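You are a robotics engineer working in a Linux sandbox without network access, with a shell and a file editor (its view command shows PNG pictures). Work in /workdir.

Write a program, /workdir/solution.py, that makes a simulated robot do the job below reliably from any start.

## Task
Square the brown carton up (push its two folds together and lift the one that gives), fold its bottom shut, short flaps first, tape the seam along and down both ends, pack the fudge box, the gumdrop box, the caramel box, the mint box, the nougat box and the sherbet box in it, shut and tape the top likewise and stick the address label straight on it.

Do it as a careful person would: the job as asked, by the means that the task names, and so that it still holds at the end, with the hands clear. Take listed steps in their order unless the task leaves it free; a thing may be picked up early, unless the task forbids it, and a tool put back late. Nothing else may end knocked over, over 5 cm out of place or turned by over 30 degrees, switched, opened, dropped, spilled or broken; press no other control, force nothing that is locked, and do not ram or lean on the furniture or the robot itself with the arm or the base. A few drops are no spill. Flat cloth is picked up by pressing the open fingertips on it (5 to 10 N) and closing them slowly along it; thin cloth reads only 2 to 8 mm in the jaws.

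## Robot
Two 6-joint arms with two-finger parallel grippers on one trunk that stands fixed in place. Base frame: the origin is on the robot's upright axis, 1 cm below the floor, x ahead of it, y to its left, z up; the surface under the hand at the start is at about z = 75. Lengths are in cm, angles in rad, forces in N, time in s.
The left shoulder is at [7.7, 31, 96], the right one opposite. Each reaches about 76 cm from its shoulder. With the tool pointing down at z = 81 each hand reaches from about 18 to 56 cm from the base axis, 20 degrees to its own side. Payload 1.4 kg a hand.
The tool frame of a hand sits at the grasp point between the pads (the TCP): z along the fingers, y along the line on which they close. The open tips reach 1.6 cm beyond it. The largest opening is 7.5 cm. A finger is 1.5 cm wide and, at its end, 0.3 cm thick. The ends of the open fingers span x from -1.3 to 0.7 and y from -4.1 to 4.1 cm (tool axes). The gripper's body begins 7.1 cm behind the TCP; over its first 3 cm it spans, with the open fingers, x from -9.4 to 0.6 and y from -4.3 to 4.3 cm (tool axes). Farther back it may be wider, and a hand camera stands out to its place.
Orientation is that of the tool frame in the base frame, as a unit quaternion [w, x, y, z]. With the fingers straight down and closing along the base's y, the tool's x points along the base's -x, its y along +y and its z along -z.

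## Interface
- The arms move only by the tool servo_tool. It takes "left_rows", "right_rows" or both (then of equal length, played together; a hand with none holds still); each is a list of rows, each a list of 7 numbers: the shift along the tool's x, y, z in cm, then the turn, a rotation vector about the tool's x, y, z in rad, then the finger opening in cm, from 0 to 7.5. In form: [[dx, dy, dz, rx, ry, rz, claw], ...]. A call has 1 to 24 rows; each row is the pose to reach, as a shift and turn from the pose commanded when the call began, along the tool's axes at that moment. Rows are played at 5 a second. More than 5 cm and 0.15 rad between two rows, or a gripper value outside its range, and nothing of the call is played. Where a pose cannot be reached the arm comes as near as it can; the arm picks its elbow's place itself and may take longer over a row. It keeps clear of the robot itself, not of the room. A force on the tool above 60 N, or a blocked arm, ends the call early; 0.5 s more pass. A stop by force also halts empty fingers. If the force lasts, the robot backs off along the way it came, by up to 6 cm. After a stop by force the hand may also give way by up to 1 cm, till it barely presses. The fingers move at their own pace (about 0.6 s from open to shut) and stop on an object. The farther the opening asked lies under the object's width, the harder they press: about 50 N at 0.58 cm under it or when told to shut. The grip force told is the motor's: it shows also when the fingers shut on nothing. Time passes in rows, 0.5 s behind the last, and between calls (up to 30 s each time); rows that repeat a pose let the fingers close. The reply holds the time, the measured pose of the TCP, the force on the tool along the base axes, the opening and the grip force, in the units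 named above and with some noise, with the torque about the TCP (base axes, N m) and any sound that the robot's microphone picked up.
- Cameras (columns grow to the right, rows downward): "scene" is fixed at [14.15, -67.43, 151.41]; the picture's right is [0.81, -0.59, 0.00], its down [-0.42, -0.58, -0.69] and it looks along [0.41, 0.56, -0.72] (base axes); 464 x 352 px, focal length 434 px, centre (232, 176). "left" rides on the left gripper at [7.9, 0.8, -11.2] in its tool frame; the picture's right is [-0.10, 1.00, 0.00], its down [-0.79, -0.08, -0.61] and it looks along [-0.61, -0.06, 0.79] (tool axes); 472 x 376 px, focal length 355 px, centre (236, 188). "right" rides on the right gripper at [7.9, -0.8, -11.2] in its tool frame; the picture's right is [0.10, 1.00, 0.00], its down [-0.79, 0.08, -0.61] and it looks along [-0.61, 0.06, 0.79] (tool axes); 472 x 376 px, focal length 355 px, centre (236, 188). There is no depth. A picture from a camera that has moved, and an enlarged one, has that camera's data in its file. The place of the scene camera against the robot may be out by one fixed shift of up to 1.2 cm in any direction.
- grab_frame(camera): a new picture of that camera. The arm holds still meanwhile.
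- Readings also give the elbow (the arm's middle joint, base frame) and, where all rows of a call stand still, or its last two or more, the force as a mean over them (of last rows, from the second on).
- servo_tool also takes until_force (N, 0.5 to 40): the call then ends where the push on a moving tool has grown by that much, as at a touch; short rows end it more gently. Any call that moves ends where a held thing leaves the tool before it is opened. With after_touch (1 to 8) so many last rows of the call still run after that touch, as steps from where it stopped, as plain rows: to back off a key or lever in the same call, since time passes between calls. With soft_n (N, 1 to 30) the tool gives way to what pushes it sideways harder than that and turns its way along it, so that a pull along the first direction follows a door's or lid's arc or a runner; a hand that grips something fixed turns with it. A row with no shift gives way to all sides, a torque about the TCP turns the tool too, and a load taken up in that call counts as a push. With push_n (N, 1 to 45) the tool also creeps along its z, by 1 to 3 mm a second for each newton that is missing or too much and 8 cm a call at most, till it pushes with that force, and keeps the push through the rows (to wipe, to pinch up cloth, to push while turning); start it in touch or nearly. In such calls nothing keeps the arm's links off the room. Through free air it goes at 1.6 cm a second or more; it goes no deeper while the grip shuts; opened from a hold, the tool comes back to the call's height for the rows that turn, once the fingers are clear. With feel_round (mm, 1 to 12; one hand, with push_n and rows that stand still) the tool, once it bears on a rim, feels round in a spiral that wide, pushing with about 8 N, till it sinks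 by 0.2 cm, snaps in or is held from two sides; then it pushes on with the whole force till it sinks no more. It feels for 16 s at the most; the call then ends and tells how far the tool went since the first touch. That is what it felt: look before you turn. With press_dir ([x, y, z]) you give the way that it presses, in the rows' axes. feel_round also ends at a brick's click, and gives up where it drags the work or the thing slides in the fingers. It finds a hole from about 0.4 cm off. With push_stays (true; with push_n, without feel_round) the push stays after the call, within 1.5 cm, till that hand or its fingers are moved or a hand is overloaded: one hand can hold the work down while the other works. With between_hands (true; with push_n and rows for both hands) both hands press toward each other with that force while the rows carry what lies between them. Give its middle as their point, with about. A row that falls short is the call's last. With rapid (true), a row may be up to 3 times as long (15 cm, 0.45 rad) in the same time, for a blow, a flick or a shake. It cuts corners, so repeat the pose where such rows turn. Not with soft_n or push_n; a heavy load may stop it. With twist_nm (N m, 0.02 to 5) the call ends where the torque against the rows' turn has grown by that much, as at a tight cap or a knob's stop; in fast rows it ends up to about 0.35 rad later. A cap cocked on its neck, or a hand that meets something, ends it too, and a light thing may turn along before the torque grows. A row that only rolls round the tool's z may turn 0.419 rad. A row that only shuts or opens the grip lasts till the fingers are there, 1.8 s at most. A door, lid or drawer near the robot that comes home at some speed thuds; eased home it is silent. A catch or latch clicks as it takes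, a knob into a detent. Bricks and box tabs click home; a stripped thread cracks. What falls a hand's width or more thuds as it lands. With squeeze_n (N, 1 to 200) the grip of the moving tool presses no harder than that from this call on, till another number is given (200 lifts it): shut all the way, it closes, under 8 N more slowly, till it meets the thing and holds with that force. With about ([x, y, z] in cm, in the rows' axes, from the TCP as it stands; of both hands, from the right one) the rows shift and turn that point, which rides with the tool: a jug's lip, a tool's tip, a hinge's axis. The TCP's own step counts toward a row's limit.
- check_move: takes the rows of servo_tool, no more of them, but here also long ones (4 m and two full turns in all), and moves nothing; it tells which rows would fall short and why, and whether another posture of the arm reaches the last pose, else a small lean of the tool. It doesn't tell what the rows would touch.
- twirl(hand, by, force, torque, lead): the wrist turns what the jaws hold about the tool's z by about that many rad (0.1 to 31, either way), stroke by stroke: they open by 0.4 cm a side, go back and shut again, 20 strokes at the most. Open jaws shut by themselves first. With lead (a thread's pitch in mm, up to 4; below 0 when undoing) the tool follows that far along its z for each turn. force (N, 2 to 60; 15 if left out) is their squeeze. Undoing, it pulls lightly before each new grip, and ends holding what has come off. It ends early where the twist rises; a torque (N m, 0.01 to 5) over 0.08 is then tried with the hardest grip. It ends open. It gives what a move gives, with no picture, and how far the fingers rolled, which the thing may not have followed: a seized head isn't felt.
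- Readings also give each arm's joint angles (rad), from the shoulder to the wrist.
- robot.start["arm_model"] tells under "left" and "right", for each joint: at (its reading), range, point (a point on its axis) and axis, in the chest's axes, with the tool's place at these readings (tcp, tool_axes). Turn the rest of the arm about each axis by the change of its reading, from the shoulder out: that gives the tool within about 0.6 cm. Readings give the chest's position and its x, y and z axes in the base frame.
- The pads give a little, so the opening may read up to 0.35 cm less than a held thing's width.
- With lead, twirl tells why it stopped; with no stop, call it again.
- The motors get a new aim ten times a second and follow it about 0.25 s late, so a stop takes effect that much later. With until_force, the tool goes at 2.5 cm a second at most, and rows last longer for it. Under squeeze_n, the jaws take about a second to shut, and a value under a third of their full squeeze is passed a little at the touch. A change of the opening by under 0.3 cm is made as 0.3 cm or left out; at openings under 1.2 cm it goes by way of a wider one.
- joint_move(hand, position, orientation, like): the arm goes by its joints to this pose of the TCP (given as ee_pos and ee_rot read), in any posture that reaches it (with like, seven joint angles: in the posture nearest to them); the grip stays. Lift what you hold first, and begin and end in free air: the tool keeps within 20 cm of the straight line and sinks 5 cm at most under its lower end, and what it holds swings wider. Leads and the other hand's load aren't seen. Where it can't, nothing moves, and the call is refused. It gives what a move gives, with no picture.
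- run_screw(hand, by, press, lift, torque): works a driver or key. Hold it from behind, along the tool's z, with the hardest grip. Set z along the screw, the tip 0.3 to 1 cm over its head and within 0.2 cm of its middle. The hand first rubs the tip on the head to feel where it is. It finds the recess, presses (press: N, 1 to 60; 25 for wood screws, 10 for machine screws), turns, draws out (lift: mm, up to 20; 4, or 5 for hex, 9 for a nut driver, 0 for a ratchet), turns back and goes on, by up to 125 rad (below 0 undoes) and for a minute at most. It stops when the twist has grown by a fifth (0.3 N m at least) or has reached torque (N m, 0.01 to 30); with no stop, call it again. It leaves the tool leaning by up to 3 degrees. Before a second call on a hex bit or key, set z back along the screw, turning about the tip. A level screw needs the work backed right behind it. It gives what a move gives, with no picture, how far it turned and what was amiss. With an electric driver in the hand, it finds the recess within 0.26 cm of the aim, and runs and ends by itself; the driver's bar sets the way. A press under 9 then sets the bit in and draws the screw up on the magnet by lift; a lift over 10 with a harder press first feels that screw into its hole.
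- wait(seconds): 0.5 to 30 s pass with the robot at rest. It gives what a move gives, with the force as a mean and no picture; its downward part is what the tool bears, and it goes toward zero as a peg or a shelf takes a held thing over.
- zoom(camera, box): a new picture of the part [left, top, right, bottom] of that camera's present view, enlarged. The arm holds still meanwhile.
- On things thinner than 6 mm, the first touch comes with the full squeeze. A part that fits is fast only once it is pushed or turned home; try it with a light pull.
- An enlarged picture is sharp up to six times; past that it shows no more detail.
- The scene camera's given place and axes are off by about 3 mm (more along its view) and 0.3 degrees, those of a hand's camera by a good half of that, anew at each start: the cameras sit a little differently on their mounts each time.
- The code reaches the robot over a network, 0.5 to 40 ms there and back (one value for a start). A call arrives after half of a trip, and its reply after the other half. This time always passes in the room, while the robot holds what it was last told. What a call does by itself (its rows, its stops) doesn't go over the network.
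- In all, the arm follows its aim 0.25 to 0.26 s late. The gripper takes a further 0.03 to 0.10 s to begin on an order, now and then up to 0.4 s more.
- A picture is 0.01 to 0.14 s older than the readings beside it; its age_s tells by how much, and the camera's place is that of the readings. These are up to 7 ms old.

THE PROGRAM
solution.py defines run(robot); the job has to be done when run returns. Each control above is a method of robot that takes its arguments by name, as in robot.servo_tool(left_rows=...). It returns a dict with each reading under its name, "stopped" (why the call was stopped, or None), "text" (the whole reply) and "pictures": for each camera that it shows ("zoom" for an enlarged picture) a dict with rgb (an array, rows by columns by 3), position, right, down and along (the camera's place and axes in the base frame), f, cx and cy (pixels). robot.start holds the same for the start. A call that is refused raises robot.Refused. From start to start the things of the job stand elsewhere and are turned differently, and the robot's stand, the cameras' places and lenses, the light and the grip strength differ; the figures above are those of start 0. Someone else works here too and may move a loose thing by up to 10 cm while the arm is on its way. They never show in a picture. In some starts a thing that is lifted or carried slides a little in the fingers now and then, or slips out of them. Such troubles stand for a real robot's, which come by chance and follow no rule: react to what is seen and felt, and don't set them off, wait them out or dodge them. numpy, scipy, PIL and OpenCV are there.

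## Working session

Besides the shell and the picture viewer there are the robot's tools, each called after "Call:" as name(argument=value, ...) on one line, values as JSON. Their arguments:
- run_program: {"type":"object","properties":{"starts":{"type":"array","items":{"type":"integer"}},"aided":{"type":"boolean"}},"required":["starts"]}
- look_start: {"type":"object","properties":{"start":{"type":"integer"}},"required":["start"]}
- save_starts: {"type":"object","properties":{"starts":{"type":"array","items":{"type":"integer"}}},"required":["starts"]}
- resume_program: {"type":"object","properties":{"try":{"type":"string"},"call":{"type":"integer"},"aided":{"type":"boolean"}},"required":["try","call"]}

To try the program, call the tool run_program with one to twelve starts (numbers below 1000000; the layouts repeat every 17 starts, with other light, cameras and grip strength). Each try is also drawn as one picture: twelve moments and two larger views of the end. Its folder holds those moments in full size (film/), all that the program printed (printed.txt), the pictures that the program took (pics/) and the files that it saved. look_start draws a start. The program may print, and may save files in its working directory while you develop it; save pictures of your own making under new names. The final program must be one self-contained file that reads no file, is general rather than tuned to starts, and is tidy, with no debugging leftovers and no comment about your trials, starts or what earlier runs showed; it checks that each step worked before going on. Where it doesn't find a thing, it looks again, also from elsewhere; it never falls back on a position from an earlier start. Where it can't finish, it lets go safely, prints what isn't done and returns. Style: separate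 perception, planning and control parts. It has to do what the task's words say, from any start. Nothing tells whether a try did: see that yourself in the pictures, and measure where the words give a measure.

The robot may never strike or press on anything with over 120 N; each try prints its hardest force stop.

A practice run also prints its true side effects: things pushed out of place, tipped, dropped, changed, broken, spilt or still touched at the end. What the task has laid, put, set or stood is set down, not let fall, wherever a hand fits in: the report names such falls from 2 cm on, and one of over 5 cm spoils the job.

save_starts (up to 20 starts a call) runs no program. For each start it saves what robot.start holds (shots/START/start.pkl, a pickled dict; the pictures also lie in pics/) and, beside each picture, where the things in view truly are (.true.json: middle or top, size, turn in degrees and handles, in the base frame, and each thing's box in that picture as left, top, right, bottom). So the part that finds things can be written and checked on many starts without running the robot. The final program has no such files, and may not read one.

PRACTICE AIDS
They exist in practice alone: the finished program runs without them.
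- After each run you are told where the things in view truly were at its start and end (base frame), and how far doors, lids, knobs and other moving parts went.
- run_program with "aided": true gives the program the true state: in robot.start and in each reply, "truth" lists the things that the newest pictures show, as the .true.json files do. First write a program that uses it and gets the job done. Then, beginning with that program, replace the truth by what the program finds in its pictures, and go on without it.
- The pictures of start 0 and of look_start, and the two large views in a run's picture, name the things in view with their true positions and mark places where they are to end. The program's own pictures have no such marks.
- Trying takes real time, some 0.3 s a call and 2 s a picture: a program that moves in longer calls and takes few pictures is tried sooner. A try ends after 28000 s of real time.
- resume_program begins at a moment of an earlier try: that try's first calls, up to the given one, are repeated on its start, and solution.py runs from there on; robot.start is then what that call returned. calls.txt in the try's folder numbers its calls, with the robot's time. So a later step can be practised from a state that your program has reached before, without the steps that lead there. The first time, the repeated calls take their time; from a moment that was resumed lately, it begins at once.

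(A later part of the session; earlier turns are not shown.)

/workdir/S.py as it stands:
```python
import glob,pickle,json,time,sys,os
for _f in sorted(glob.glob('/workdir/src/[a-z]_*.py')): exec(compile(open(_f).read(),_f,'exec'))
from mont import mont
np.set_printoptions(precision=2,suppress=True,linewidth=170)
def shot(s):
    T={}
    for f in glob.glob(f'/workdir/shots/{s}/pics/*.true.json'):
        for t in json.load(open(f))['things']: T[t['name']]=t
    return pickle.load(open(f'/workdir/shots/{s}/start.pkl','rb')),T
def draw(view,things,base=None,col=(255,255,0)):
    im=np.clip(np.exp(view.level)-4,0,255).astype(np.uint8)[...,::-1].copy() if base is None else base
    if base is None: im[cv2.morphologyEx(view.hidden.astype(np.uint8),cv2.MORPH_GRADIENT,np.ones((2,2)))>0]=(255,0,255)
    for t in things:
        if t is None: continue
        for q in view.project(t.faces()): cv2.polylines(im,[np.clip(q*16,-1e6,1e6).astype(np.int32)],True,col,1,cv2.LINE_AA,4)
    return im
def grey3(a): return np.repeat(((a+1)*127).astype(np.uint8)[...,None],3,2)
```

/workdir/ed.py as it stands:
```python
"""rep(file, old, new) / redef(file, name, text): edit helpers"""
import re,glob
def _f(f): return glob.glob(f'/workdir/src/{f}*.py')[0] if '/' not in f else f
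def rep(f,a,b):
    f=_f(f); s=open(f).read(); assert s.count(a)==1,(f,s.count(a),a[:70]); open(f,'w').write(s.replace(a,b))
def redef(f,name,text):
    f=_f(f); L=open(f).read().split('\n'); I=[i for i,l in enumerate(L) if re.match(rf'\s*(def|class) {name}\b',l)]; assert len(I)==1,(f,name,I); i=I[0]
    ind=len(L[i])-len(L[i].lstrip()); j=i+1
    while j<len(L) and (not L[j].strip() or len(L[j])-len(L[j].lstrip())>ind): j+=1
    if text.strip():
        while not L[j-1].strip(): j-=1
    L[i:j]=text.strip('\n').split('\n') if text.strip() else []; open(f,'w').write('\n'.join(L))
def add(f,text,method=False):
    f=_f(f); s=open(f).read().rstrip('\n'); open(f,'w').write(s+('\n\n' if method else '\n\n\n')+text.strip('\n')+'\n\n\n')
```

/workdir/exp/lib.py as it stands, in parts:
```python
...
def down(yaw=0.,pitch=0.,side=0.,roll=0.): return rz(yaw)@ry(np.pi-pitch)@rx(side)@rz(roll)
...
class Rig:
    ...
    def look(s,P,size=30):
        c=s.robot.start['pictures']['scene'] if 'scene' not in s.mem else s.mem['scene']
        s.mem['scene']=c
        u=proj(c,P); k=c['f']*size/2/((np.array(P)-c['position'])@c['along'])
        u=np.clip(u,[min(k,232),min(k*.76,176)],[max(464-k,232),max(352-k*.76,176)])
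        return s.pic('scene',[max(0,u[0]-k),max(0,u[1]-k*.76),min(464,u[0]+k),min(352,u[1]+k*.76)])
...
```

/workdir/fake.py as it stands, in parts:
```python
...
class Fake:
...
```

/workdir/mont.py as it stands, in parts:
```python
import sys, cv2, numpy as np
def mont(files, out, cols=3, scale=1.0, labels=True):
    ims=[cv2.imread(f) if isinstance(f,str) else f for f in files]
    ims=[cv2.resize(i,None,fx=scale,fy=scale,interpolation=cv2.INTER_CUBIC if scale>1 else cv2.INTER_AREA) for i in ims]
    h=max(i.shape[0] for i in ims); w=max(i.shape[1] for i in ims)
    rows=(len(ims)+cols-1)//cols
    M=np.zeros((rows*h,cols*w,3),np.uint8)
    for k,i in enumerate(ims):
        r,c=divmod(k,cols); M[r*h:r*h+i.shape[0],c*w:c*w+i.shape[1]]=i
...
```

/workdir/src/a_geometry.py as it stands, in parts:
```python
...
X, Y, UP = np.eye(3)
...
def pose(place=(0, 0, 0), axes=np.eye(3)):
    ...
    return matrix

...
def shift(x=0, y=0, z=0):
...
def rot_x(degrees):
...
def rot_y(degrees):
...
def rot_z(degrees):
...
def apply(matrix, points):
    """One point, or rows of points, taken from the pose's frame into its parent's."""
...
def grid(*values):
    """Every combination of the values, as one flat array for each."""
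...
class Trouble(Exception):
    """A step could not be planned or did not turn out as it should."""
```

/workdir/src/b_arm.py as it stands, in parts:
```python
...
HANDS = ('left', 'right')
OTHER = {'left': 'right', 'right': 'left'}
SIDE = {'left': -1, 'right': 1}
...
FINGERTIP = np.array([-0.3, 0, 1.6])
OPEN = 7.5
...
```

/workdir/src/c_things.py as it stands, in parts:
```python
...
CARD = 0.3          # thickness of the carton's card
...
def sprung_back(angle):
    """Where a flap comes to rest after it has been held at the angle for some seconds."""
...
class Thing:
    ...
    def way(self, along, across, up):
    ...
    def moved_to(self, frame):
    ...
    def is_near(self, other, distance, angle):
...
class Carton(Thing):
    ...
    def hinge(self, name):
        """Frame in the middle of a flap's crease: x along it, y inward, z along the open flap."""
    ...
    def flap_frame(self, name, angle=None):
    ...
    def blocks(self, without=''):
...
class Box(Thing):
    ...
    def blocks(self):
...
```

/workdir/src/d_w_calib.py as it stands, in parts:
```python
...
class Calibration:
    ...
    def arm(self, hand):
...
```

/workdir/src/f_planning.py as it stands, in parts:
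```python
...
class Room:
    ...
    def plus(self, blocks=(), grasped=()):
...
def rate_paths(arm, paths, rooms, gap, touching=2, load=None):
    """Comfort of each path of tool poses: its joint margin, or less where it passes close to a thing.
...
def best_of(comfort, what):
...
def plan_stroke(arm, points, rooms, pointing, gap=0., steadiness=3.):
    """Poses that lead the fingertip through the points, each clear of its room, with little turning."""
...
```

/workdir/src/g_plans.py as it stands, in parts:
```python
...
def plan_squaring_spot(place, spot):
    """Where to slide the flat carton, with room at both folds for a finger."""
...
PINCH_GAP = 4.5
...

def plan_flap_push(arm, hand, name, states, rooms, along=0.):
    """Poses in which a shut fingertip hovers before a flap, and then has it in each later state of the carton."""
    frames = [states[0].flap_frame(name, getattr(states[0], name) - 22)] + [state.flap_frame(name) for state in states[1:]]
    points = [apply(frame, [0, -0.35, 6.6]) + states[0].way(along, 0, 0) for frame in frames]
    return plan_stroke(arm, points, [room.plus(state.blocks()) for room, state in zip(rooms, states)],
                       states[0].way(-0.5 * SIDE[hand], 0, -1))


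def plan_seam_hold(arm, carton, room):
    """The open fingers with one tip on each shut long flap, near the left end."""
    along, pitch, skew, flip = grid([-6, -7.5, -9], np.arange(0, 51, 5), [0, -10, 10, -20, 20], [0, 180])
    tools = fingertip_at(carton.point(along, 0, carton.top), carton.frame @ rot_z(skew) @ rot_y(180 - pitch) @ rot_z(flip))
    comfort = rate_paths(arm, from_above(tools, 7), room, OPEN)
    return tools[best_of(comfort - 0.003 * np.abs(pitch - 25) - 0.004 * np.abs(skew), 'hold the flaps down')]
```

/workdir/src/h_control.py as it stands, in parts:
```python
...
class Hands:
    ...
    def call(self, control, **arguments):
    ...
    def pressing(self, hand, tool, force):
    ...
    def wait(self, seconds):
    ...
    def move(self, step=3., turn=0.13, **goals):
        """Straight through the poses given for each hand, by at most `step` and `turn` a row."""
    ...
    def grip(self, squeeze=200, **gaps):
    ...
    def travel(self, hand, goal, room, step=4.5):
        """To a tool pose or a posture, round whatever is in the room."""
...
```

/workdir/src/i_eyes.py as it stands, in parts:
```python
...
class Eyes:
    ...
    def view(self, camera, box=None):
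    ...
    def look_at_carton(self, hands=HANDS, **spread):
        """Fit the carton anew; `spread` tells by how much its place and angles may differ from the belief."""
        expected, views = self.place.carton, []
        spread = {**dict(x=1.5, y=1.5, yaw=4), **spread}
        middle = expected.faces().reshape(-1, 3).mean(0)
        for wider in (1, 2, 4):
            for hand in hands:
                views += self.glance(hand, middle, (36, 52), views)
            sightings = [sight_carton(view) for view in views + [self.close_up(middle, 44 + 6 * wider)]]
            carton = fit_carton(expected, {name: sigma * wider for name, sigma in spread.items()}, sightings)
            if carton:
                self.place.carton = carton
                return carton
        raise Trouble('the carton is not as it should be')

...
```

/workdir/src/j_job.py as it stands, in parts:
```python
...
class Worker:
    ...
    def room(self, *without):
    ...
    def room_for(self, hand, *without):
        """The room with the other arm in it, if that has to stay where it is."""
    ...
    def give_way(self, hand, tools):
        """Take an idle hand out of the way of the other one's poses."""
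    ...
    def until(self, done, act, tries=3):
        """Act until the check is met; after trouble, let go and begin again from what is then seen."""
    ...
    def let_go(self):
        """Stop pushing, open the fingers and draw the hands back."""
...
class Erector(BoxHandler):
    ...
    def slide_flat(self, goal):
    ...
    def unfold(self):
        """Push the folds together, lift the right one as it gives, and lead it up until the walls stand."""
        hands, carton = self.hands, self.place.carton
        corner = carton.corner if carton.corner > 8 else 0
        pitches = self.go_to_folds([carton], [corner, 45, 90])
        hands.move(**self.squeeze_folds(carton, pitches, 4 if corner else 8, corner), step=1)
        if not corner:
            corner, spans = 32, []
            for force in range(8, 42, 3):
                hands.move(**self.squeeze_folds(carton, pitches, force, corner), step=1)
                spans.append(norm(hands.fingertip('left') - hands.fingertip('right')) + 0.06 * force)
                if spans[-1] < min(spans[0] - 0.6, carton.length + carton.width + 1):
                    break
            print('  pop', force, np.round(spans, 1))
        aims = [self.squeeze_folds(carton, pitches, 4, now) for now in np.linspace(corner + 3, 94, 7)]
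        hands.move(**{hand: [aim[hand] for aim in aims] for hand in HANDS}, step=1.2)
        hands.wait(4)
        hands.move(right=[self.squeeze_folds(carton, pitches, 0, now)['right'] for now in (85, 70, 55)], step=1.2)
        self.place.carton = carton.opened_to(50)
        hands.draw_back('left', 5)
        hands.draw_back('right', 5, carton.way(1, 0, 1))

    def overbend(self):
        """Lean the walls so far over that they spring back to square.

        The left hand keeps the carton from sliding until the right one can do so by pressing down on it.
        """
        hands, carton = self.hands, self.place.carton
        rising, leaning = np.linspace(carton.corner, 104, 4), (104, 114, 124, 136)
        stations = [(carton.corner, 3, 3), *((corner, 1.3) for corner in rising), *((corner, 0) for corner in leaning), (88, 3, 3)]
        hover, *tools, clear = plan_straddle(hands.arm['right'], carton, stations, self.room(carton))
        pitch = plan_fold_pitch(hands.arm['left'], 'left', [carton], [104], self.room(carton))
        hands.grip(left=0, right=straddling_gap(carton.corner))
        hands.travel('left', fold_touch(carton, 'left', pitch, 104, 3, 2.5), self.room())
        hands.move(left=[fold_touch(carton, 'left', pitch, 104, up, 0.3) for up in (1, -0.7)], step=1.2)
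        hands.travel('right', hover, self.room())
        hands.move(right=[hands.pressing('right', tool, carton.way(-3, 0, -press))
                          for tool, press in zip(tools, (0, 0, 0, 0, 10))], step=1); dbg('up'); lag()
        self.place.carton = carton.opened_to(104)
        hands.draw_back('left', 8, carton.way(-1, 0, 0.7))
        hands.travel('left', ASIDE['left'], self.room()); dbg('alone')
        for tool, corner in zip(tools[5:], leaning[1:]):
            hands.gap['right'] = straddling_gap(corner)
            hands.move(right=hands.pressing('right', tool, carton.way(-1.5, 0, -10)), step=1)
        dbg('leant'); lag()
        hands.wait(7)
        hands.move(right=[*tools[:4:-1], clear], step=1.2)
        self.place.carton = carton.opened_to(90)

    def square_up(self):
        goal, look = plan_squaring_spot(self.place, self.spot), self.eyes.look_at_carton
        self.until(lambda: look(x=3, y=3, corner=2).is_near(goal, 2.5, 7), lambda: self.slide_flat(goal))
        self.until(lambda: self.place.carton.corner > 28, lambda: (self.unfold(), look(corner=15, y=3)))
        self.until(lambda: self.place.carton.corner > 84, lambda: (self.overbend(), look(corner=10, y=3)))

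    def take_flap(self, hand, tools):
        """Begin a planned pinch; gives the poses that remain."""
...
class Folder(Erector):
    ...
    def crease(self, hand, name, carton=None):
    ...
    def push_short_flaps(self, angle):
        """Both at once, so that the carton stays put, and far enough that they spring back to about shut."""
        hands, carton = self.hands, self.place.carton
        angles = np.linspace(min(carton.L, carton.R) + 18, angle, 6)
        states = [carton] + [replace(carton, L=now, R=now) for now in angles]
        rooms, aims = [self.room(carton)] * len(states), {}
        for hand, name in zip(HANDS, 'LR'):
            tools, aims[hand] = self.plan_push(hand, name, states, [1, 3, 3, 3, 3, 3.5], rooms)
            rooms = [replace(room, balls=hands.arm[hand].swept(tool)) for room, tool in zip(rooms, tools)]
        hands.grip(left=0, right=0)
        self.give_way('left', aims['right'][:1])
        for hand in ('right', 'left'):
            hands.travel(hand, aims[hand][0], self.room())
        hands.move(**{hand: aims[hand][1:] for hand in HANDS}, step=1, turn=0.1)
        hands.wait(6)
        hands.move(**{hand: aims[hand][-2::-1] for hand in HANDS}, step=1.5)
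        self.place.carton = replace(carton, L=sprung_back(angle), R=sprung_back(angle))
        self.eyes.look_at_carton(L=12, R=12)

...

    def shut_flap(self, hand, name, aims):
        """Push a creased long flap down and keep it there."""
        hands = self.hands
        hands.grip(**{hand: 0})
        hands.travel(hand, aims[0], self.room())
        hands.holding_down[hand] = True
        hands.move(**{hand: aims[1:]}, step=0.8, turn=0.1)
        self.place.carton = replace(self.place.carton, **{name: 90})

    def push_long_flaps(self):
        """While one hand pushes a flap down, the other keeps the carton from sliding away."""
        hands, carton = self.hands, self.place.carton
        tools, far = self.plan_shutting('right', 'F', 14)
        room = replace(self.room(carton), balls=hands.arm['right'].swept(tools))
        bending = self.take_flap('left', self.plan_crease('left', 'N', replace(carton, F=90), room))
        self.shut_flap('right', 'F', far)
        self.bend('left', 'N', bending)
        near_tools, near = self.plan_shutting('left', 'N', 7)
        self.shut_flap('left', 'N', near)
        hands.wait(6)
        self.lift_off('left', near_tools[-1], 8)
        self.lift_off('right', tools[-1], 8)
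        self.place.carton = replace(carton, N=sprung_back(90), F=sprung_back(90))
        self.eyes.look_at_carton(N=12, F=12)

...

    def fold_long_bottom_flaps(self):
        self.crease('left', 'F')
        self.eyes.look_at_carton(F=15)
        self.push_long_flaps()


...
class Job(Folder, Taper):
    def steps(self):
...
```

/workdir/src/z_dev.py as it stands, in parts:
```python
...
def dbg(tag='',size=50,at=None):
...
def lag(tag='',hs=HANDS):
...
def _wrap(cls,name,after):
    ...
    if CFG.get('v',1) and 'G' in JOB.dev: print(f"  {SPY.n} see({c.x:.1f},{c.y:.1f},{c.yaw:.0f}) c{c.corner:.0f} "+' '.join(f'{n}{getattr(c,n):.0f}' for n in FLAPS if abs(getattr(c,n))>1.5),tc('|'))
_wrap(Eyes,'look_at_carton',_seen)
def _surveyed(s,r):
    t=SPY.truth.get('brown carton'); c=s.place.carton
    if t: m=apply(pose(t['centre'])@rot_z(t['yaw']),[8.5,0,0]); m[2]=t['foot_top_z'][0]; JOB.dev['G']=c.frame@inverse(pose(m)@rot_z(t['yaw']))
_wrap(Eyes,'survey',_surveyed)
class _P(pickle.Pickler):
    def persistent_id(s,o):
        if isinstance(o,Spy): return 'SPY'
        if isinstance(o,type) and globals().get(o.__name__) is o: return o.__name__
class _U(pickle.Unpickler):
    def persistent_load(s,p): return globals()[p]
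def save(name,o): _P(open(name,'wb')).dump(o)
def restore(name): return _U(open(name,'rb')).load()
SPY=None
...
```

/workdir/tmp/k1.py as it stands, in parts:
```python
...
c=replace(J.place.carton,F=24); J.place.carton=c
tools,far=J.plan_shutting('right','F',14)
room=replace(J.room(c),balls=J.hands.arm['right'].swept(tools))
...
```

```bash
cd /workdir && export PYTHONPATH=$PYTHONPATH:. OMP_NUM_THREADS=1 OPENBLAS_NUM_THREADS=1 && cat > tmp/x2.py <<'EOF'
def _fork(s,hand,name,gap=5.):
    hands,c=s.hands,s.place.carton; a0=getattr(c,name)
    lean,pitch,flip=grid(np.arange(-30,31,5),np.arange(-50,51,5),[0,180])
    att=c.hinge(name)@rot_x(-lean)@rot_y(180-pitch)
    st=[(a0-8,10.5),(a0-5,7.3),(a0+12,7),(55,6.5),(72,6),(90,5.5)]
    P=np.stack([pose(apply(c.flap_frame(name,a),[0,-.15,r]),att[:,:3,:3])@shift(y=gap/2)@rot_z(flip)@pose(-FINGERTIP) for a,r in st],1)
    k=best_of(rate_paths(hands.arm[hand],P,s.room(c).plus(c.blocks(name+'LR')),gap,4)-.004*np.abs(lean)-.002*np.abs(pitch),'fork'); T=P[k]; print(lean[k],pitch[k],flip[k])
    s.give_way(OTHER[hand],T); hands.grip(**{hand:gap}); hands.travel(hand,T[0],s.room())
    for t,(a,r),f in zip(T[1:],st[1:],(0,2,4,5,7)):
        hands.move(**{hand:hands.pressing(hand,t,-f*UP)},step=.7); dbg(round(a)); lag('',[hand])
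    hands.wait(5); hands.move(**{hand:[T[-1],T[-2],T[-3],shift(z=3)@T[-3]]},step=1); s.place.carton=replace(c,**{name:52}); s.eyes.look_at_carton(**{name:15})
_st=Job.steps
Job.steps=lambda s:[(0,0)]*9+[('cF',lambda:(s.crease('left','F'),s.eyes.look_at_carton(F=15))),('fork',lambda:_fork(s,'left','F')),('cN',lambda:(s.crease('left','N'),s.eyes.look_at_carton(N=15))),('fork',lambda:_fork(s,'left','N'))]
EOF
./build tmp/x2.py; echo '{}' > dev.json
cat > dryr.py <<'EOF'
"""dryr.py markfile: kinematic run of the present build from a saved mark"""
import sys; A=sys.argv[1:]; sys.argv=sys.argv[:1]
from dry import *
J,first=restore(A[0])[:2]; S.JOB=J; R=Fake(13); J.hands.robot=R; N=Job(R)
for a,b in ((J,N),(J.hands,N.hands),(J.eyes,N.eyes),(J.place,N.place)): a.__dict__.update({**b.__dict__,**a.__dict__})
R.jump(J.hands); S.print=print if len(A)>1 else S.print
for what,step in J.steps()[first:]:
    t0=time.time(); step(); print(what,f'{time.time()-t0:.0f}s',*OUT,end=' | '); del OUT[:]
EOF
cat fake.py
```

```text
"""kinematic stand-in robot"""
from S import *
class Fake:
    class Refused(Exception): pass
    def __init__(s,n):
        s.start,T=shot(n); s.start['truth']=list(T.values()); s.r=dict(s.start); s.T={}; s.t=0
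        for h in HANDS:
            w,x,y,z=s.r[h+'_ee_rot']; s.T[h]=pose(s.r[h+'_ee_pos'],Rotation.from_quat([x,y,z,w]).as_matrix())
    def __getattr__(s,n):
        def f(**k):
            for h in HANDS:
                if h+'_rows' in k:
                    A=np.array(k[h+'_rows']); assert 1<=len(A)<=24; P=[np.eye(4)]+[pose(a[:3],Rotation.from_rotvec(a[3:6]).as_matrix()) for a in A]
                    for a,b in zip(P,P[1:]): assert norm(a[:3,3]-b[:3,3])<=5 and norm(turn_between(a,b))<=.15
                    T=s.T[h]=s.T[h]@P[-1]; s.r[h+'_ee_pos']=T[:3,3].tolist(); x,y,z,w=Rotation.from_matrix(T[:3,:3]).as_quat(); s.r[h+'_ee_rot']=[w,x,y,z]; s.r[h+'_finger_gap']=A[-1,6]
            s.r['pictures']={**s.start['pictures'],'zoom':s.start['pictures']['scene']}; s.r['text']=''; s.r['stopped']=None; return dict(s.r)
        return f
if __name__=='__main__':
    m={'__name__':'__main__'}; exec(open('/workdir/solution.py').read(),m); os.chdir('/workdir/tmp/dry')
    for n in sys.argv[1:]: t=time.time(); m['run'](Fake(int(n))); print(n,round(time.time()-t,1))
```

```bash
cd /workdir && export PYTHONPATH=$PYTHONPATH:. OMP_NUM_THREADS=1 OPENBLAS_NUM_THREADS=1 && python3 - <<'EOF'
from ed import *
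rep('/workdir/fake.py','''    def __getattr__(s,n):''','''    def jump(s,hands):
        s.T=dict(hands.order); s.r.update({k:v for k,v in hands.reading.items() if k.startswith(HANDS)})
    def __getattr__(s,n):''')
EOF
python3 dryr.py runs/059_start13/mark8.pkl v
```

```text
Traceback (most recent call last):
  File "/workdir/dryr.py", line 8, in <module>
    t0=time.time(); step(); print(what,f'{time.time()-t0:.0f}s',*OUT,end=' | '); del OUT[:]
                    ~~~~^^
  File "/workdir/src/j_job.py", line 452, in tape_first_half
    hold = plan_seam_hold(hands.arm['left'], carton, self.gun_room([(wall, radius, FIRST_DIP), (2, radius, FIRST_DIP)]))
                                                     ~~~~~~~~~~~~~^^^^^^^^^^^^^^^^^^^^^^^^^^^^^^^^^^^^^^^^^^^^^^^^^^^^^
  File "/workdir/src/j_job.py", line 439, in gun_room
    tools = [self.roller_aim(*station[:count]) for station in stations for count in (3, 5)]
             ~~~~~~~~~~~~~~~^^^^^^^^^^^^^^^^^^
  File "/workdir/src/j_job.py", line 427, in roller_aim
    return self.bearing_gun(pose(carton.way(*self.trim)) @ gun_on_seam(carton, along, carton.top + up, dip),
                                             ^^^^^^^^^
AttributeError: 'Job' object has no attribute 'trim'
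```

```bash
cd /workdir && export PYTHONPATH=$PYTHONPATH:. OMP_NUM_THREADS=1 OPENBLAS_NUM_THREADS=1 && head -12 S.py; python3 - <<'EOF'
from ed import *
rep('/workdir/build','''python3 -m py''','''echo "$@" > tmp/extras; python3 -m py''')
rep('/workdir/dryr.py','''J,first=''','''for x in open('tmp/extras').read().split(): exec(compile(open(x).read(),x,'exec'),S.__dict__)
J,first=''')
EOF
./build tmp/x2.py; python3 dryr.py runs/059_start13/mark8.pkl v
```

```text
import glob,pickle,json,time,sys,os
for _f in sorted(glob.glob('/workdir/src/[a-z]_*.py')): exec(compile(open(_f).read(),_f,'exec'))
from mont import mont
np.set_printoptions(precision=2,suppress=True,linewidth=170)
def shot(s):
    T={}
    for f in glob.glob(f'/workdir/shots/{s}/pics/*.true.json'):
        for t in json.load(open(f))['things']: T[t['name']]=t
    return pickle.load(open(f'/workdir/shots/{s}/start.pkl','rb')),T
def draw(view,things,base=None,col=(255,255,0)):
    im=np.clip(np.exp(view.level)-4,0,255).astype(np.uint8)[...,::-1].copy() if base is None else base
    if base is None: im[cv2.morphologyEx(view.hidden.astype(np.uint8),cv2.MORPH_GRADIENT,np.ones((2,2)))>0]=(255,0,255)
cF 0s | 0 -35 180
fork 0s | cN 0s | -30 30 0
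fork 0s | 
```

Call:
resume_program(try="059_start13", call=258, aided=true)

```text
start 13: the program ran to its end; ended at 577 s after 68 calls; force stops 0; side effects: none; picture: runs/060_start13/film.png
truly, at the start (base frame, cm): brown carton middle [40.6, -4.5, 73.3], turned -95.0 degrees; fudge box middle [58.2, 24.9, 74.7], turned 73.0 degrees; brown carton inside top [36.2, -4.1, 81.9], turned -95.0 degrees; gumdrop box middle [30.4, 27.7, 74.4], turned 48.0 degrees; caramel box middle [35.7, 16.3, 74.6], turned -63.0 degrees; mint box middle [46.1, 28.1, 74.2], turned 93.0 degrees; nougat box middle [65.1, 12.2, 74.4], turned 136.0 degrees; sherbet box middle [58.8, -7.6, 74.5], turned -169.0 degrees; address label middle [55.5, -41.4, 80.6], turned -95.0 degrees; brown carton left bottom flap middle [32.0, -0.2, 74.0], turned to 0.0 degrees (shut 90.0, open 0.0); brown carton left wall middle [40.9, -1.0, 74.0], turned to 2.0 degrees (shut 90.0, open 0.0); brown carton front bottom flap middle [31.3, -3.7, 73.3], turned to 0.0 degrees (shut 90.0, open 0.0); brown carton back bottom flap middle [29.8, -20.6, 74.2], turned to 0.0 degrees (shut 90.0, open 0.0); brown carton left top flap middle [49.9, -1.7, 74.0], turned to 0.0 degrees (shut 90.0, open 0.0); brown carton right bottom flap middle [29.9, -24.1, 73.6], turned to -0.0 degrees (shut 90.0, open 0.0); brown carton back wall middle [39.2, -21.4, 74.2], turned to 178.0 degrees (shut 90.0, open 0.0)
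truly, at the end (base frame, cm): brown carton middle [33.0, -11.5, 86.7], turned -48.0 degrees; fudge box middle [58.2, 24.9, 74.7], turned 73.0 degrees; brown carton inside top [39.5, -5.7, 91.2], turned -48.0 degrees; gumdrop box middle [30.4, 27.7, 74.4], turned 48.0 degrees; caramel box middle [39.7, 41.6, 74.6], turned -45.0 degrees; nougat box middle [65.1, 12.2, 74.4], turned 136.0 degrees; sherbet box middle [49.9, 39.7, 74.5], turned -127.0 degrees; address label middle [55.5, -41.4, 80.6], turned -95.0 degrees; brown carton left bottom flap middle [34.3, 0.0, 91.4], turned to 89.8 degrees (shut 90.0, open 0.0); brown carton front bottom flap middle [35.5, -9.3, 94.6], turned to 49.8 degrees (shut 90.0, open 0.0); brown carton left wall middle [31.5, 3.2, 86.7], turned to 88.4 degrees (shut 90.0, open 0.0); brown carton back bottom flap middle [43.9, -2.3, 94.8], turned to 46.8 degrees (shut 90.0, open 0.0); brown carton right bottom flap middle [44.9, -11.6, 91.3], turned to 91.1 degrees (shut 90.0, open 0.0); brown carton back wall middle [46.2, -0.2, 86.7], turned to 91.6 degrees (shut 90.0, open 0.0); brown carton right wall middle [47.8, -14.9, 86.7], turned to 88.4 degrees (shut 90.0, open 0.0); brown carton left top flap middle [31.5, 3.2, 77.7], turned to 0.1 degrees (shut 90.0, open 0.0)
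truly, parts that move: brown carton left bottom flap turns from 90 (shut) to 0 (open) degrees: 0 at the start, -0.7 to 150.2 on the way, 89.8 at the end; brown carton left wall turns from 90 (shut) to 0 (open) degrees: 2 at the start, 2 to 105.6 on the way, 88.4 at the end; brown carton front bottom flap turns from 90 (shut) to 0 (open) degrees: 0 at the start, -3.6 to 85.5 on the way, 49.8 at the end; brown carton back bottom flap turns from 90 (shut) to 0 (open) degrees: 0 at the start, -22.8 to 81.6 on the way, 46.8 at the end; brown carton left top flap turns from 90 (shut) to 0 (open) degrees: 0 at the start, 0 to 0.1 on the way, 0.1 at the end; brown carton right bottom flap turns from 90 (shut) to 0 (open) degrees: -0 at the start, -0.1 to 152.3 on the way, 91.1 at the end; brown carton back wall turns from 90 (shut) to 0 (open) degrees: 178 at the start, 45 to 178 on the way, 91.6 at the end; brown carton right wall turns from 90 (shut) to 0 (open) degrees: 47.6 at the start, 47.6 to 135 on the way, 88.4 at the end
  272 see(39.3,-6.4,-47) c84 R97 F25 L92 | T(39.3,-6.5,-48) t0 c88 bb25 lb90 rb91
#9 cF @272 1s
0 -35 180
   276 20 T(39.3,-6.5,-48) t0 c88 bb25 lb90 rb91
   276  | l tip 0.9 3.8 25.1 lag 0.0 0.1 0.5 F 4 -0 1
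   278 37 T(39.2,-6.6,-48) t0 c88 bb29 lb90 rb91
   278  | l tip 0.8 3.0 24.3 lag -0.6 -0.9 -1.0 F 4 2 3
   280 55 T(39.1,-6.7,-48) t0 c88 bb42 lb90 rb91
   280  | l tip 0.9 2.0 23.0 lag -1.6 -1.1 -2.7 F 1 2 6
   282 72 T(39.1,-6.7,-48) t0 c88 bb55 lb90 rb91
   282  | l tip 0.9 1.4 21.9 lag -2.1 -1.0 -4.0 F 1 -1 11
   284 90 T(39.1,-6.6,-48) t0 c88 bb81 lb90 rb91
   284  | l tip 1.0 1.0 19.7 lag -3.2 -0.4 -4.6 F 1 -1 8
  291 see(38.6,-7.2,-47) c84 R97 F49 L92 | T(38.3,-7.2,-47) t0 c88 bb47 lb90 rb91
#10 fork @291 1s
  305 see(38.5,-6.8,-46) c84 N25 R97 F49 L92 | T(38.5,-7.0,-46) t0 c88 bb47 fb25 lb90 rb91
#11 cN @305 1s
-30 35 0
   311 20 T(38.5,-7.0,-46) t0 c88 bb47 fb25 lb90 rb91
   311  | l tip -0.9 -4.1 26.8 lag -0.0 -0.0 0.1 F 1 0 0
   313 37 T(39.2,-6.1,-47) t0 c88 bb47 fb28 lb90 rb91
   313  | l tip -1.1 -3.2 24.9 lag -0.3 0.6 -0.3 F 4 -3 2
   315 55 T(39.3,-6.1,-48) t0 c88 bb47 fb42 lb90 rb91
   315  | l tip -1.0 -2.1 24.0 lag -0.9 0.6 -2.3 F -2 -2 6
   317 72 T(39.3,-6.1,-48) t0 c88 bb47 fb60 lb90 rb91
   317  | l tip -1.1 -1.2 22.7 lag -1.2 0.1 -3.4 F -4 -1 6
   319 90 T(39.0,-6.3,-47) t0 c88 bb47 fb85 lb90 rb91
   319  | l tip -1.1 -1.1 20.6 lag -2.0 -0.3 -4.2 F -1 2 7
  326 see(40.4,-6.0,-48) c84 N53 R97 F49 L92 | T(39.8,-5.8,-48) t0 c88 bb47 fb50 lb90 rb91
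#12 fork @326 1s
```

```bash
cd /workdir && export PYTHONPATH=$PYTHONPATH:. OMP_NUM_THREADS=1 OPENBLAS_NUM_THREADS=1
cat > tmp/e1.py <<'EOF'
from ed import *
rep('g_','''def plan_seam_hold(''','''def plan_flap_press(arm, carton, name, room):
    """Poses in which the open fingers come astride a creased flap, and the outer one's pad takes it down."""
    along, lean, pitch, flip = grid([0, -2.5, -5], np.arange(-35, 31, 5), np.arange(-50, 51, 5), [0, 180])
    axes, now = (carton.hinge(name) @ rot_x(-lean) @ rot_y(180 - pitch))[:, :3, :3], getattr(carton, name)
    stations = [(now - 16, 11), (now - 15, 7.3), *np.linspace((now - 3, 7.3), (90, 5.8), 5), (45, 11)]
    paths = np.stack([pose(apply(carton.flap_frame(name, angle), [0, -CARD / 2, out]) + carton.way(along, 0, 0), axes)
                      @ shift(y=PINCH_GAP / 2) @ rot_z(flip) @ pose(-FINGERTIP) for angle, out in stations], 1)
    comfort = rate_paths(arm, paths, room.plus(carton.blocks(name + 'LR')), PINCH_GAP, 4)
    return paths[best_of(comfort - 0.004 * np.abs(lean) - 0.002 * np.abs(pitch) + 0.01 * along, 'press the flap down')]


def plan_seam_hold(''')
redef('g_','plan_flap_push','''def plan_flap_push(arm, hand, name, states, rooms, across=0.):
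    """Poses in which a shut fingertip hovers before a short flap, and then has it in each later state of the carton."""
    frames = [states[0].flap_frame(name, getattr(states[0], name) - 22)] + [state.flap_frame(name) for state in states[1:]]
    points = [apply(frame, [0, -0.35, 6.6]) + states[0].way(0, across, 0) for frame in frames]
    return plan_stroke(arm, points, [room.plus(state.blocks()) for room, state in zip(rooms, states)],
                       states[0].way(-0.5 * SIDE[hand], 0, -1))
''')
redef('j_','until','''    def until(self, done, act, look=lambda: None, tries=3):
        """Act and look until the check is met; after trouble, let go and begin again from what is then seen."""
        trouble = None
        for _ in range(tries):
            if done():
                return
            try:
                act()
            except Trouble as caught:
                trouble = caught
                print(f'Trying again: {trouble}')
                self.let_go()
            look()
        if not done():
            raise trouble or Trouble('it did not work in several tries')

    def shape(self, done, act, **spread):
        """The same for work on the carton; `spread` tells which of its measures may turn out otherwise."""
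        self.until(lambda: done(self.place.carton), act, lambda: self.eyes.look_at_carton(**spread))
''')
redef('j_','square_up','''    def square_up(self):
        goal = plan_squaring_spot(self.place, self.spot)
        self.eyes.look_at_carton(x=3, y=3)
        self.shape(lambda carton: carton.is_near(goal, 2.5, 7), lambda: self.slide_flat(goal), x=3, y=3)
        self.shape(lambda carton: carton.corner > 28, self.unfold, corner=15, y=3)
        self.shape(lambda carton: carton.corner > 84, self.overbend, corner=10, y=3)
''')
for n in ('plan_shutting','shut_flap','push_long_flaps'): redef('j_',n,'')
redef('j_','fold_long_bottom_flaps','''    def press_flap(self, name):
        """The pad grips, so it can press plumb and does not push the carton away."""
        hands, carton = self.hands, self.place.carton
        hover, *tools, clear = plan_flap_press(hands.arm['left'], carton, name, self.room_for('left', carton))
        self.give_way('right', tools)
        hands.grip(left=PINCH_GAP)
        hands.travel('left', hover, self.room())
        hands.move(left=[hands.pressing('left', tool, -force * UP) for tool, force in zip(tools, (0, 0, 4, 8, 10, 12))], step=0.8)
        hands.wait(6)
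        hands.move(left=[*tools[:-4:-1], clear], step=1.2)
        self.place.carton = replace(carton, **{name: sprung_back(90)})

    def fold_long_flap(self, name, spot):
        self.shape(lambda carton: getattr(carton, name) > 17,
                   lambda: self.crease('left', name, self.place.carton.moved_to(spot.frame)), **{name: 12})
        self.shape(lambda carton: getattr(carton, name) > 45, lambda: self.press_flap(name), **{name: 12})

    def fold_long_bottom_flaps(self):
        for name in 'FN':
            self.fold_long_flap(name, self.spot)
''')
rep('j_',"self.place.carton = replace(carton, L=sprung_back(angle), R=sprung_back(angle))","self.place.carton = replace(carton, corner=90, L=sprung_back(angle), R=sprung_back(angle))")
rep('j_',"; dbg('up'); lag()",""); rep('j_',"; dbg('alone')",""); rep('j_',"        dbg('leant'); lag()\n",""); rep('j_',"            print('  pop', force, np.round(spans, 1))\n","")
rep('i_',"spread = {**dict(x=1.5, y=1.5, yaw=4), **spread}","spread = {**dict(x=1.5, y=1.5, yaw=4, corner=2), **spread}")
rep('z_','''_wrap(Eyes,'look_at_carton',_seen)''','''_wrap(Eyes,'look_at_carton',_seen)
SHOTS=[]
_wrap(Eyes,'shoot',lambda s,r,*a:SHOTS.append(r))
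def _logged(name):
    f=getattr(Eyes,name)
    def g(s,*a,**k):
        import copy
        del SHOTS[:]; before=copy.deepcopy(s.place); r=None
        try: r=f(s,*a,**k); return r
        finally:
            if SPY: save(f'look{SPY.n:04d}.pkl',dict(name=name,before=before,a=a,k=k,shots=SHOTS,r=r,truth=SPY.fresh,cal=s.calibration,G=JOB.dev.get('G')))
    setattr(Eyes,name,g)
for _n in ('look_at_carton','look_at_box','look_at_gun'): _logged(_n)''')
EOF
python3 tmp/e1.py; cat > tmp/x1.py <<'EOF'
_st=Job.steps
Job.steps=lambda s:[(0,0)]*2+_st(s)
EOF
./build tmp/x1.py; python3 dryr.py runs/059_start13/mark8.pkl; df -h /workdir | tail -1; du -sh runs
```

```text
fold the long flaps 1s | fetch the gun 0s | tape 1 0s | tape 2 1s | gun away 0s | lay it on its side 1s | stand it on its bottom 1s | /dev/vda        252G  2.4G   79G   3% /
888M	runs
```

Call:
resume_program(try="059_start13", call=258, aided=true)

```text
start 13: the program ran to its end; ended at 781 s after 150 calls; force stops 0; side effects: none; picture: runs/061_start13/film.png
truly, at the start (base frame, cm): brown carton middle [40.6, -4.5, 73.3], turned -95.0 degrees; fudge box middle [58.2, 24.9, 74.7], turned 73.0 degrees; brown carton inside top [36.2, -4.1, 81.9], turned -95.0 degrees; gumdrop box middle [30.4, 27.7, 74.4], turned 48.0 degrees; caramel box middle [35.7, 16.3, 74.6], turned -63.0 degrees; mint box middle [46.1, 28.1, 74.2], turned 93.0 degrees; nougat box middle [65.1, 12.2, 74.4], turned 136.0 degrees; sherbet box middle [58.8, -7.6, 74.5], turned -169.0 degrees; address label middle [55.5, -41.4, 80.6], turned -95.0 degrees; brown carton left bottom flap middle [32.0, -0.2, 74.0], turned to 0.0 degrees (shut 90.0, open 0.0); brown carton left wall middle [40.9, -1.0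, 74.0], turned to 2.0 degrees (shut 90.0, open 0.0); brown carton front bottom flap middle [31.3, -3.7, 73.3], turned to 0.0 degrees (shut 90.0, open 0.0); brown carton back bottom flap middle [29.8, -20.6, 74.2], turned to 0.0 degrees (shut 90.0, open 0.0); brown carton left top flap middle [49.9, -1.7, 74.0], turned to 0.0 degrees (shut 90.0, open 0.0); brown carton right bottom flap middle [29.9, -24.1, 73.6], turned to -0.0 degrees (shut 90.0, open 0.0); brown carton back wall middle [39.2, -21.4, 74.2], turned to 178.0 degrees (shut 90.0, open 0.0)
truly, at the end (base frame, cm): brown carton middle [43.6, 10.6, 90.6], turned -30.0 degrees; fudge box middle [58.2, 24.9, 74.7], turned 73.0 degrees; gumdrop box middle [30.4, 27.7, 74.4], turned 48.0 degrees; caramel box middle [39.7, 41.6, 74.6], turned -45.0 degrees; mint box middle [46.1, 28.1, 74.2], turned 93.0 degrees; nougat box middle [65.1, 12.2, 74.4], turned 136.0 degrees; sherbet box middle [49.9, 39.7, 74.5], turned -127.0 degrees; address label middle [55.5, -41.4, 80.6], turned -95.0 degrees; brown carton left wall middle [33.2, 16.6, 81.9], turned to 88.9 degrees (shut 90.0, open 0.0); brown carton left top flap middle [28.7, 8.8, 81.9], turned to 0.2 degrees (shut 90.0, open 0.0); brown carton left bottom flap middle [39.2, 18.5, 82.0], turned to 89.9 degrees (shut 90.0, open 0.0); brown carton front top flap middle [39.0, 2.5, 90.6], turned to 1.0 degrees (shut 90.0, open 0.0); brown carton front bottom flap middle [46.1, 15.0, 86.3], turned to 90.0 degrees (shut 90.0, open 0.0); brown carton back bottom flap middle [46.4, 14.9, 77.6], turned to 90.2 degrees (shut 90.0, open 0.0); brown carton right bottom flap middle [52.9, 10.7, 81.9], turned to 89.9 degrees (shut 90.0, open 0.0); brown carton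 back wall middle [43.9, 10.5, 73.3], turned to 91.1 degrees (shut 90.0, open 0.0)
truly, parts that move: brown carton left bottom flap turns from 90 (shut) to 0 (open) degrees: 0 at the start, 0 to 90.5 on the way, 89.9 at the end; brown carton left wall turns from 90 (shut) to 0 (open) degrees: 2 at the start, 2 to 89.7 on the way, 88.9 at the end; brown carton front bottom flap turns from 90 (shut) to 0 (open) degrees: 0 at the start, -1.4 to 90.3 on the way, 90 at the end; brown carton back bottom flap turns from 90 (shut) to 0 (open) degrees: 0 at the start, -8.6 to 90.3 on the way, 90.2 at the end; brown carton left top flap turns from 90 (shut) to 0 (open) degrees: 0 at the start, 0 to 0.2 on the way, 0.2 at the end; brown carton right bottom flap turns from 90 (shut) to 0 (open) degrees: -0 at the start, -0 to 91.4 on the way, 89.9 at the end; brown carton back wall turns from 90 (shut) to 0 (open) degrees: 178 at the start, 90.3 to 178 on the way, 91.1 at the end; brown carton back top flap turns from 90 (shut) to 0 (open) degrees: 2 at the start, 1.2 to 2 on the way, 1.2 at the end
  272 see(41.9,-6.9,-41) c88 R97 F24 L92 | T(42.0,-6.9,-41) t0 c88 bb24 lb90 rb91
  282 see(41.9,-7.5,-40) c87 R97 F54 L92 | T(41.9,-7.7,-41) t0 c88 bb53 lb90 rb91
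  296 see(41.9,-6.8,-42) c88 N26 R97 F54 L92 | T(41.7,-6.9,-42) t0 c88 bb53 fb25 lb90 rb91
  307 see(42.2,-6.3,-44) c89 N55 R97 F54 L92 | T(42.2,-6.4,-44) t0 c89 bb53 fb53 lb90 rb91
#9 fold the long  @307 5s
   328 gun T(42.2,-6.4,-44) t0 c89 bb53 fb53 lb90 rb91
#10 fetch the gun @328 3s
   333 held T(42.2,-6.4,-44) t0 c89 bb90 fb90 lb90 rb91
   [15.6 -5.  98. ] [15.2 -0.2 -5.7]
   [14.6 -5.  98. ] [14.1 -0.2 -5.9]
   [13.6 -5.  98.  -5.5] [13.2  0.2 -5.7]
   [13.6 -0.5 98.  -5.5 -1. ] [13.2  0.1 -1.5]
   338 up T(42.2,-6.4,-44) t0 c89 bb90 fb90 lb90 rb91
   [13.6  1.2 98.  -2.5 -1. ] [12.8  0.1  0.6]
   [13.6  1.6 98.  -3.  -1. ] [10.5 -0.1  1.3]
   [10.5  1.2 98.  -0.7  9. ] [ 8.8 -0.7  0.9]
   [ 6.3  1.2 98.  -1.   9. ] [5.9 0.5 0.9]
   [ 2.   1.2 98.  -1.   9. ] [1.8 0.3 0.9]
   344 half T(42.2,-6.4,-44) t0 c89 bb90 fb90 lb90 rb91
#11 tape 1 @346 0s
   351 held T(42.2,-6.4,-44) t0 c89 bb90 fb90 lb90 rb91
   [-1.4  1.2 85.  -1.   9. ] [-2.1  0.1  0.9]
   [-4.9  1.2 72.  -1.   9. ] [-6.  -0.   0.9]
   [-8.3  1.2 59.  -1.   9. ] [-9.1 -0.3  0.8]
   [-11.8   1.2  46.   -1.    9. ] [-12.1  -0.4   0.7]
   356 end T(42.2,-6.4,-44) t0 c89 bb90 fb90 lb90 rb91
   [-13.9   1.2  46. ] [-14.2   0.1   0.9]
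   [-13.9  -0.5  46. ] [-14.3   0.2  -0.2]
   [-13.6  -0.5  46.    5.5] [-12.5  -0.3   0.3]
   [-13.6  -5.   46.    5.5   1. ] [-12.6   1.5   0.2]
   361 down T(42.3,-6.4,-44) t0 c89 bb90 fb90 lb90 rb91
   [-13.6  -5.   42.    5.5] [-13.2   0.2  -2.6]
   [-13.6  -5.   38.    5.5] [-13.2  -1.2  -4.9]
   [-13.6  -5.   34.    5.5] [-13.1  -0.6  -5.5]
   [-13.6  -5.   30.    5.5] [-13.1  -0.3  -5.5]
   366 cut T(42.3,-6.4,-44) t0 c89 bb90 fb90 lb90 rb91
   [-16.6  -5.   46. ] [-17.    0.6  -5.3]
   368 away T(42.3,-6.4,-44) t0 c89 bb90 fb90 lb90 rb91
   [369] heard: snap
   [-17.6   7.   70. ] [-18.1   0.3   5.9]
   370 up T(42.3,-6.4,-44) t0 c89 bb90 fb90 lb90 rb91
#12 tape 2 @372 1s
#13 gun away @378 0s
   384 balance T(48.7,1.2,-46) t31 c89 bb90 fb90 lb90 rb91
   387 carried T(36.6,-6.4,-35) t21 c89 bb90 fb90 lb90 rb91
  394 see(41.3,-0.0,-36) c91  | T(43.8,3.3,-37) t90 c89 
#14 lay it on its  @394 1s
   399 balance T(48.1,9.2,-36) t66 c89 
   401 carried T(37.9,-0.0,-27) t83 c89 
  408 see(41.9,6.9,-33) c92  | T(43.9,10.6,-29) t90 c89 
#15 stand it on it @408 2s
```

```bash
cd /workdir && ./dm 061 4 0.75 3 14
```

```text
(no output)
```

View /workdir/tmp/m.png

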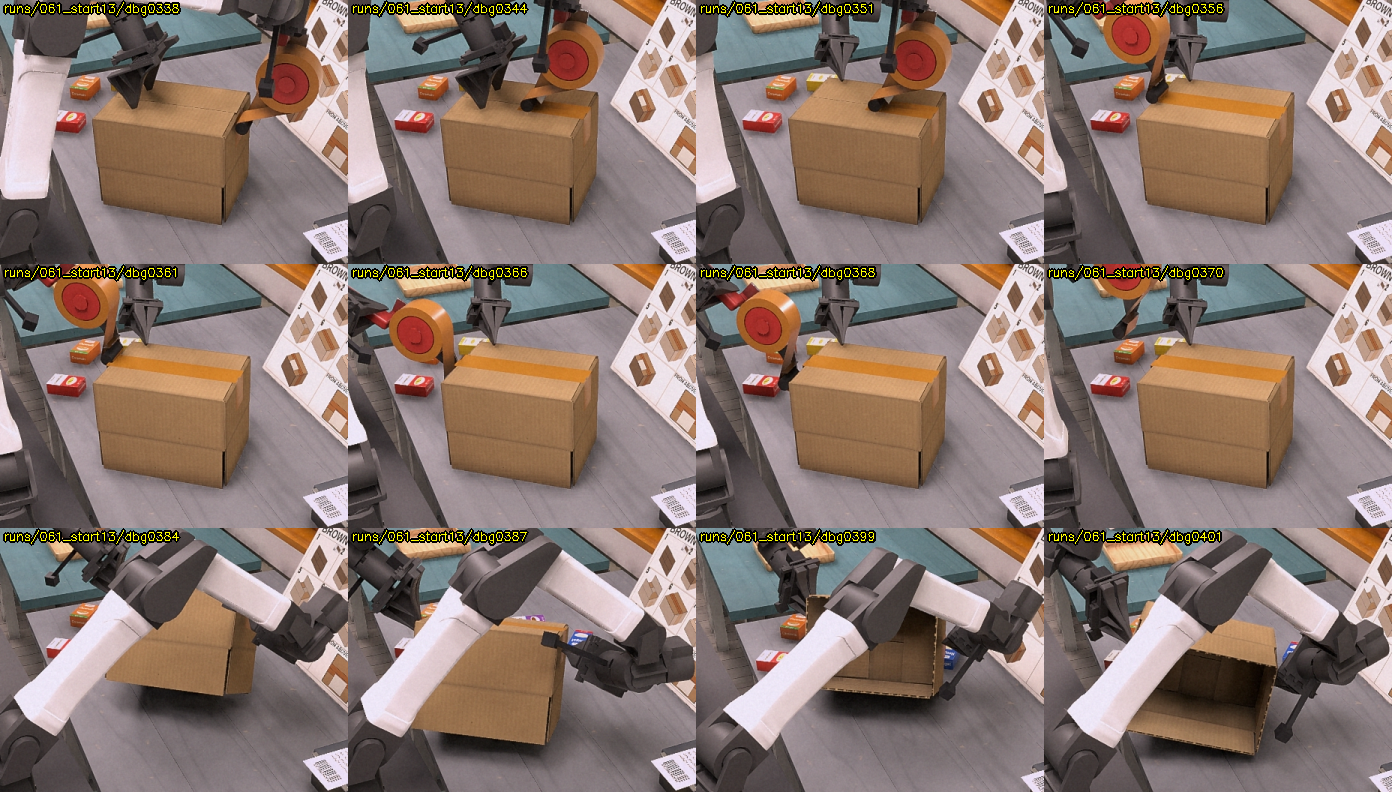

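```bash
cd /workdir && export PYTHONPATH=$PYTHONPATH:. OMP_NUM_THREADS=1 OPENBLAS_NUM_THREADS=1 && sed -n 12,30p S.py; ./show Shot Calibration | head -60; cat > lk.py <<'EOF'
"""lk.py RUN call...: montage of logged looks with the result drawn -> tmp/m.png"""
from S import *
d=sorted(glob.glob(f'runs/{sys.argv[1]}*'))[-1]; rows=[]
for n in sys.argv[2:]:
    L=restore(f'{d}/look{int(n):04d}.pkl'); ims=[]
    for s in L['shots'][-3:]:
        v=L['cal'].view(s); ims.append(cv2.resize(draw(v,[L['r']] if L['r'] else [],s.picture['rgb'][...,::-1].copy()),(400,312)))
    rows.append(np.hstack(ims+[ims[0]*0]*(3-len(ims))))
cv2.imwrite('tmp/m.png',np.vstack(rows))
EOF
python3 lk.py 061 394 408
```

```text
    if base is None: im[cv2.morphologyEx(view.hidden.astype(np.uint8),cv2.MORPH_GRADIENT,np.ones((2,2)))>0]=(255,0,255)
    for t in things:
        if t is None: continue
        for q in view.project(t.faces()): cv2.polylines(im,[np.clip(q*16,-1e6,1e6).astype(np.int32)],True,col,1,cv2.LINE_AA,4)
    return im
def grey3(a): return np.repeat(((a+1)*127).astype(np.uint8)[...,None],3,2)
# d_w_calib.py
class Shot:
    """A picture, and how the arms stood when it was taken."""
    camera: str
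    picture: dict
    joints: dict
    gaps: dict
    loads: dict
# d_w_calib.py
class Calibration:
    """The errors of the arms and cameras, and how each camera shows grey and the carton's brown."""
    errors: np.ndarray = field(default_factory=lambda: np.zeros((7, 6)))
    colours: dict = field(default_factory=dict)

    # For each arm its mount, joints and camera; then the scene camera. In cm and degrees.
    SPREAD = np.array([[1.5, 1.5, 1.5, 1, 1, 1.5], [1, 1.5, 1.5, 3, 3, 3], [0.2] * 6] * 2
                      + [[0.8, 0.8, 0.8, 0.3, 0.3, 0.3]])

    def arm(self, hand):
        return Arm(hand, *self.errors[3 * HANDS.index(hand):][:2])

    def camera(self, shot):
        if shot.camera == 'scene':
            picture = shot.picture
            axes = np.c_[picture['right'], picture['down'], picture['along']]
            return pose(picture['position'], axes) @ twist(self.errors[6])
        hand = shot.camera
        return self.arm(hand).tool(shot.joints[hand]) @ hand_camera(hand) @ twist(self.errors[3 * HANDS.index(hand) + 2])

    def view(self, shot):
        view = View(shot.picture, self.camera(shot))
        unlearnt = np.median(view.tint, (0, 1)), view.brown, view.table_light
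        view.grey, view.brown, view.table_light = self.colours.get(shot.camera, unlearnt)
        view.tint -= view.grey
        coarse = view.lattice(4)
        mask = beyond_outline(apply(inverse(view.frame), PEDESTAL.faces()), view.rays(coarse.reshape(-1, 2))) < 0.015
        mask = cv2.resize(mask.reshape(coarse.shape[:2]).astype(np.uint8), view.size.tolist())
        if shot.camera in HANDS:
            mask[int(0.8 * view.size[1]):] = 1
            for side in (-1, 1):
                finger = (FINGER_OUTLINE + [0, shot.gaps[shot.camera] / 2, 0]) * [1, side, 1]
                pixels = view.pixels(apply(inverse(hand_camera(shot.camera)), finger))
                cv2.fillConvexPoly(mask, cv2.convexHull(pixels.astype(np.int32)), 1)
            mask = cv2.dilate(mask, np.ones((11, 11)))
        view.hidden = mask > 0
        for hand in HANDS:
            middles, radii = self.arm(hand).balls(shot.joints[hand], shot.gaps[hand], shot.loads[hand])
            count = len(radii) - (len(HAND_BALLS) + 2 * len(FINGER_BALLS)) * (hand == shot.camera)
            foot = place_of(self.arm(hand).base) + np.outer([-5, 0, 5], UP)
            view.hide(np.vstack([foot, middles[:count]]), np.r_[[4.5] * 3, radii[:count]] + 1.2)
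        return view

    def learn_colours(self, shots, carton):
        """From the flat carton and the table round it."""
        for camera in {shot.camera for shot in shots}:
            card, table = [], []
            for view in (self.view(shot) for shot in shots if shot.camera == camera):
                pixels = view.lattice(4)[~view.hidden[::4, ::4]]
                points = view.on_level(pixels, carton.table)
                distance = np.min([block.distance(points) for block in carton.blocks()], 0)
```

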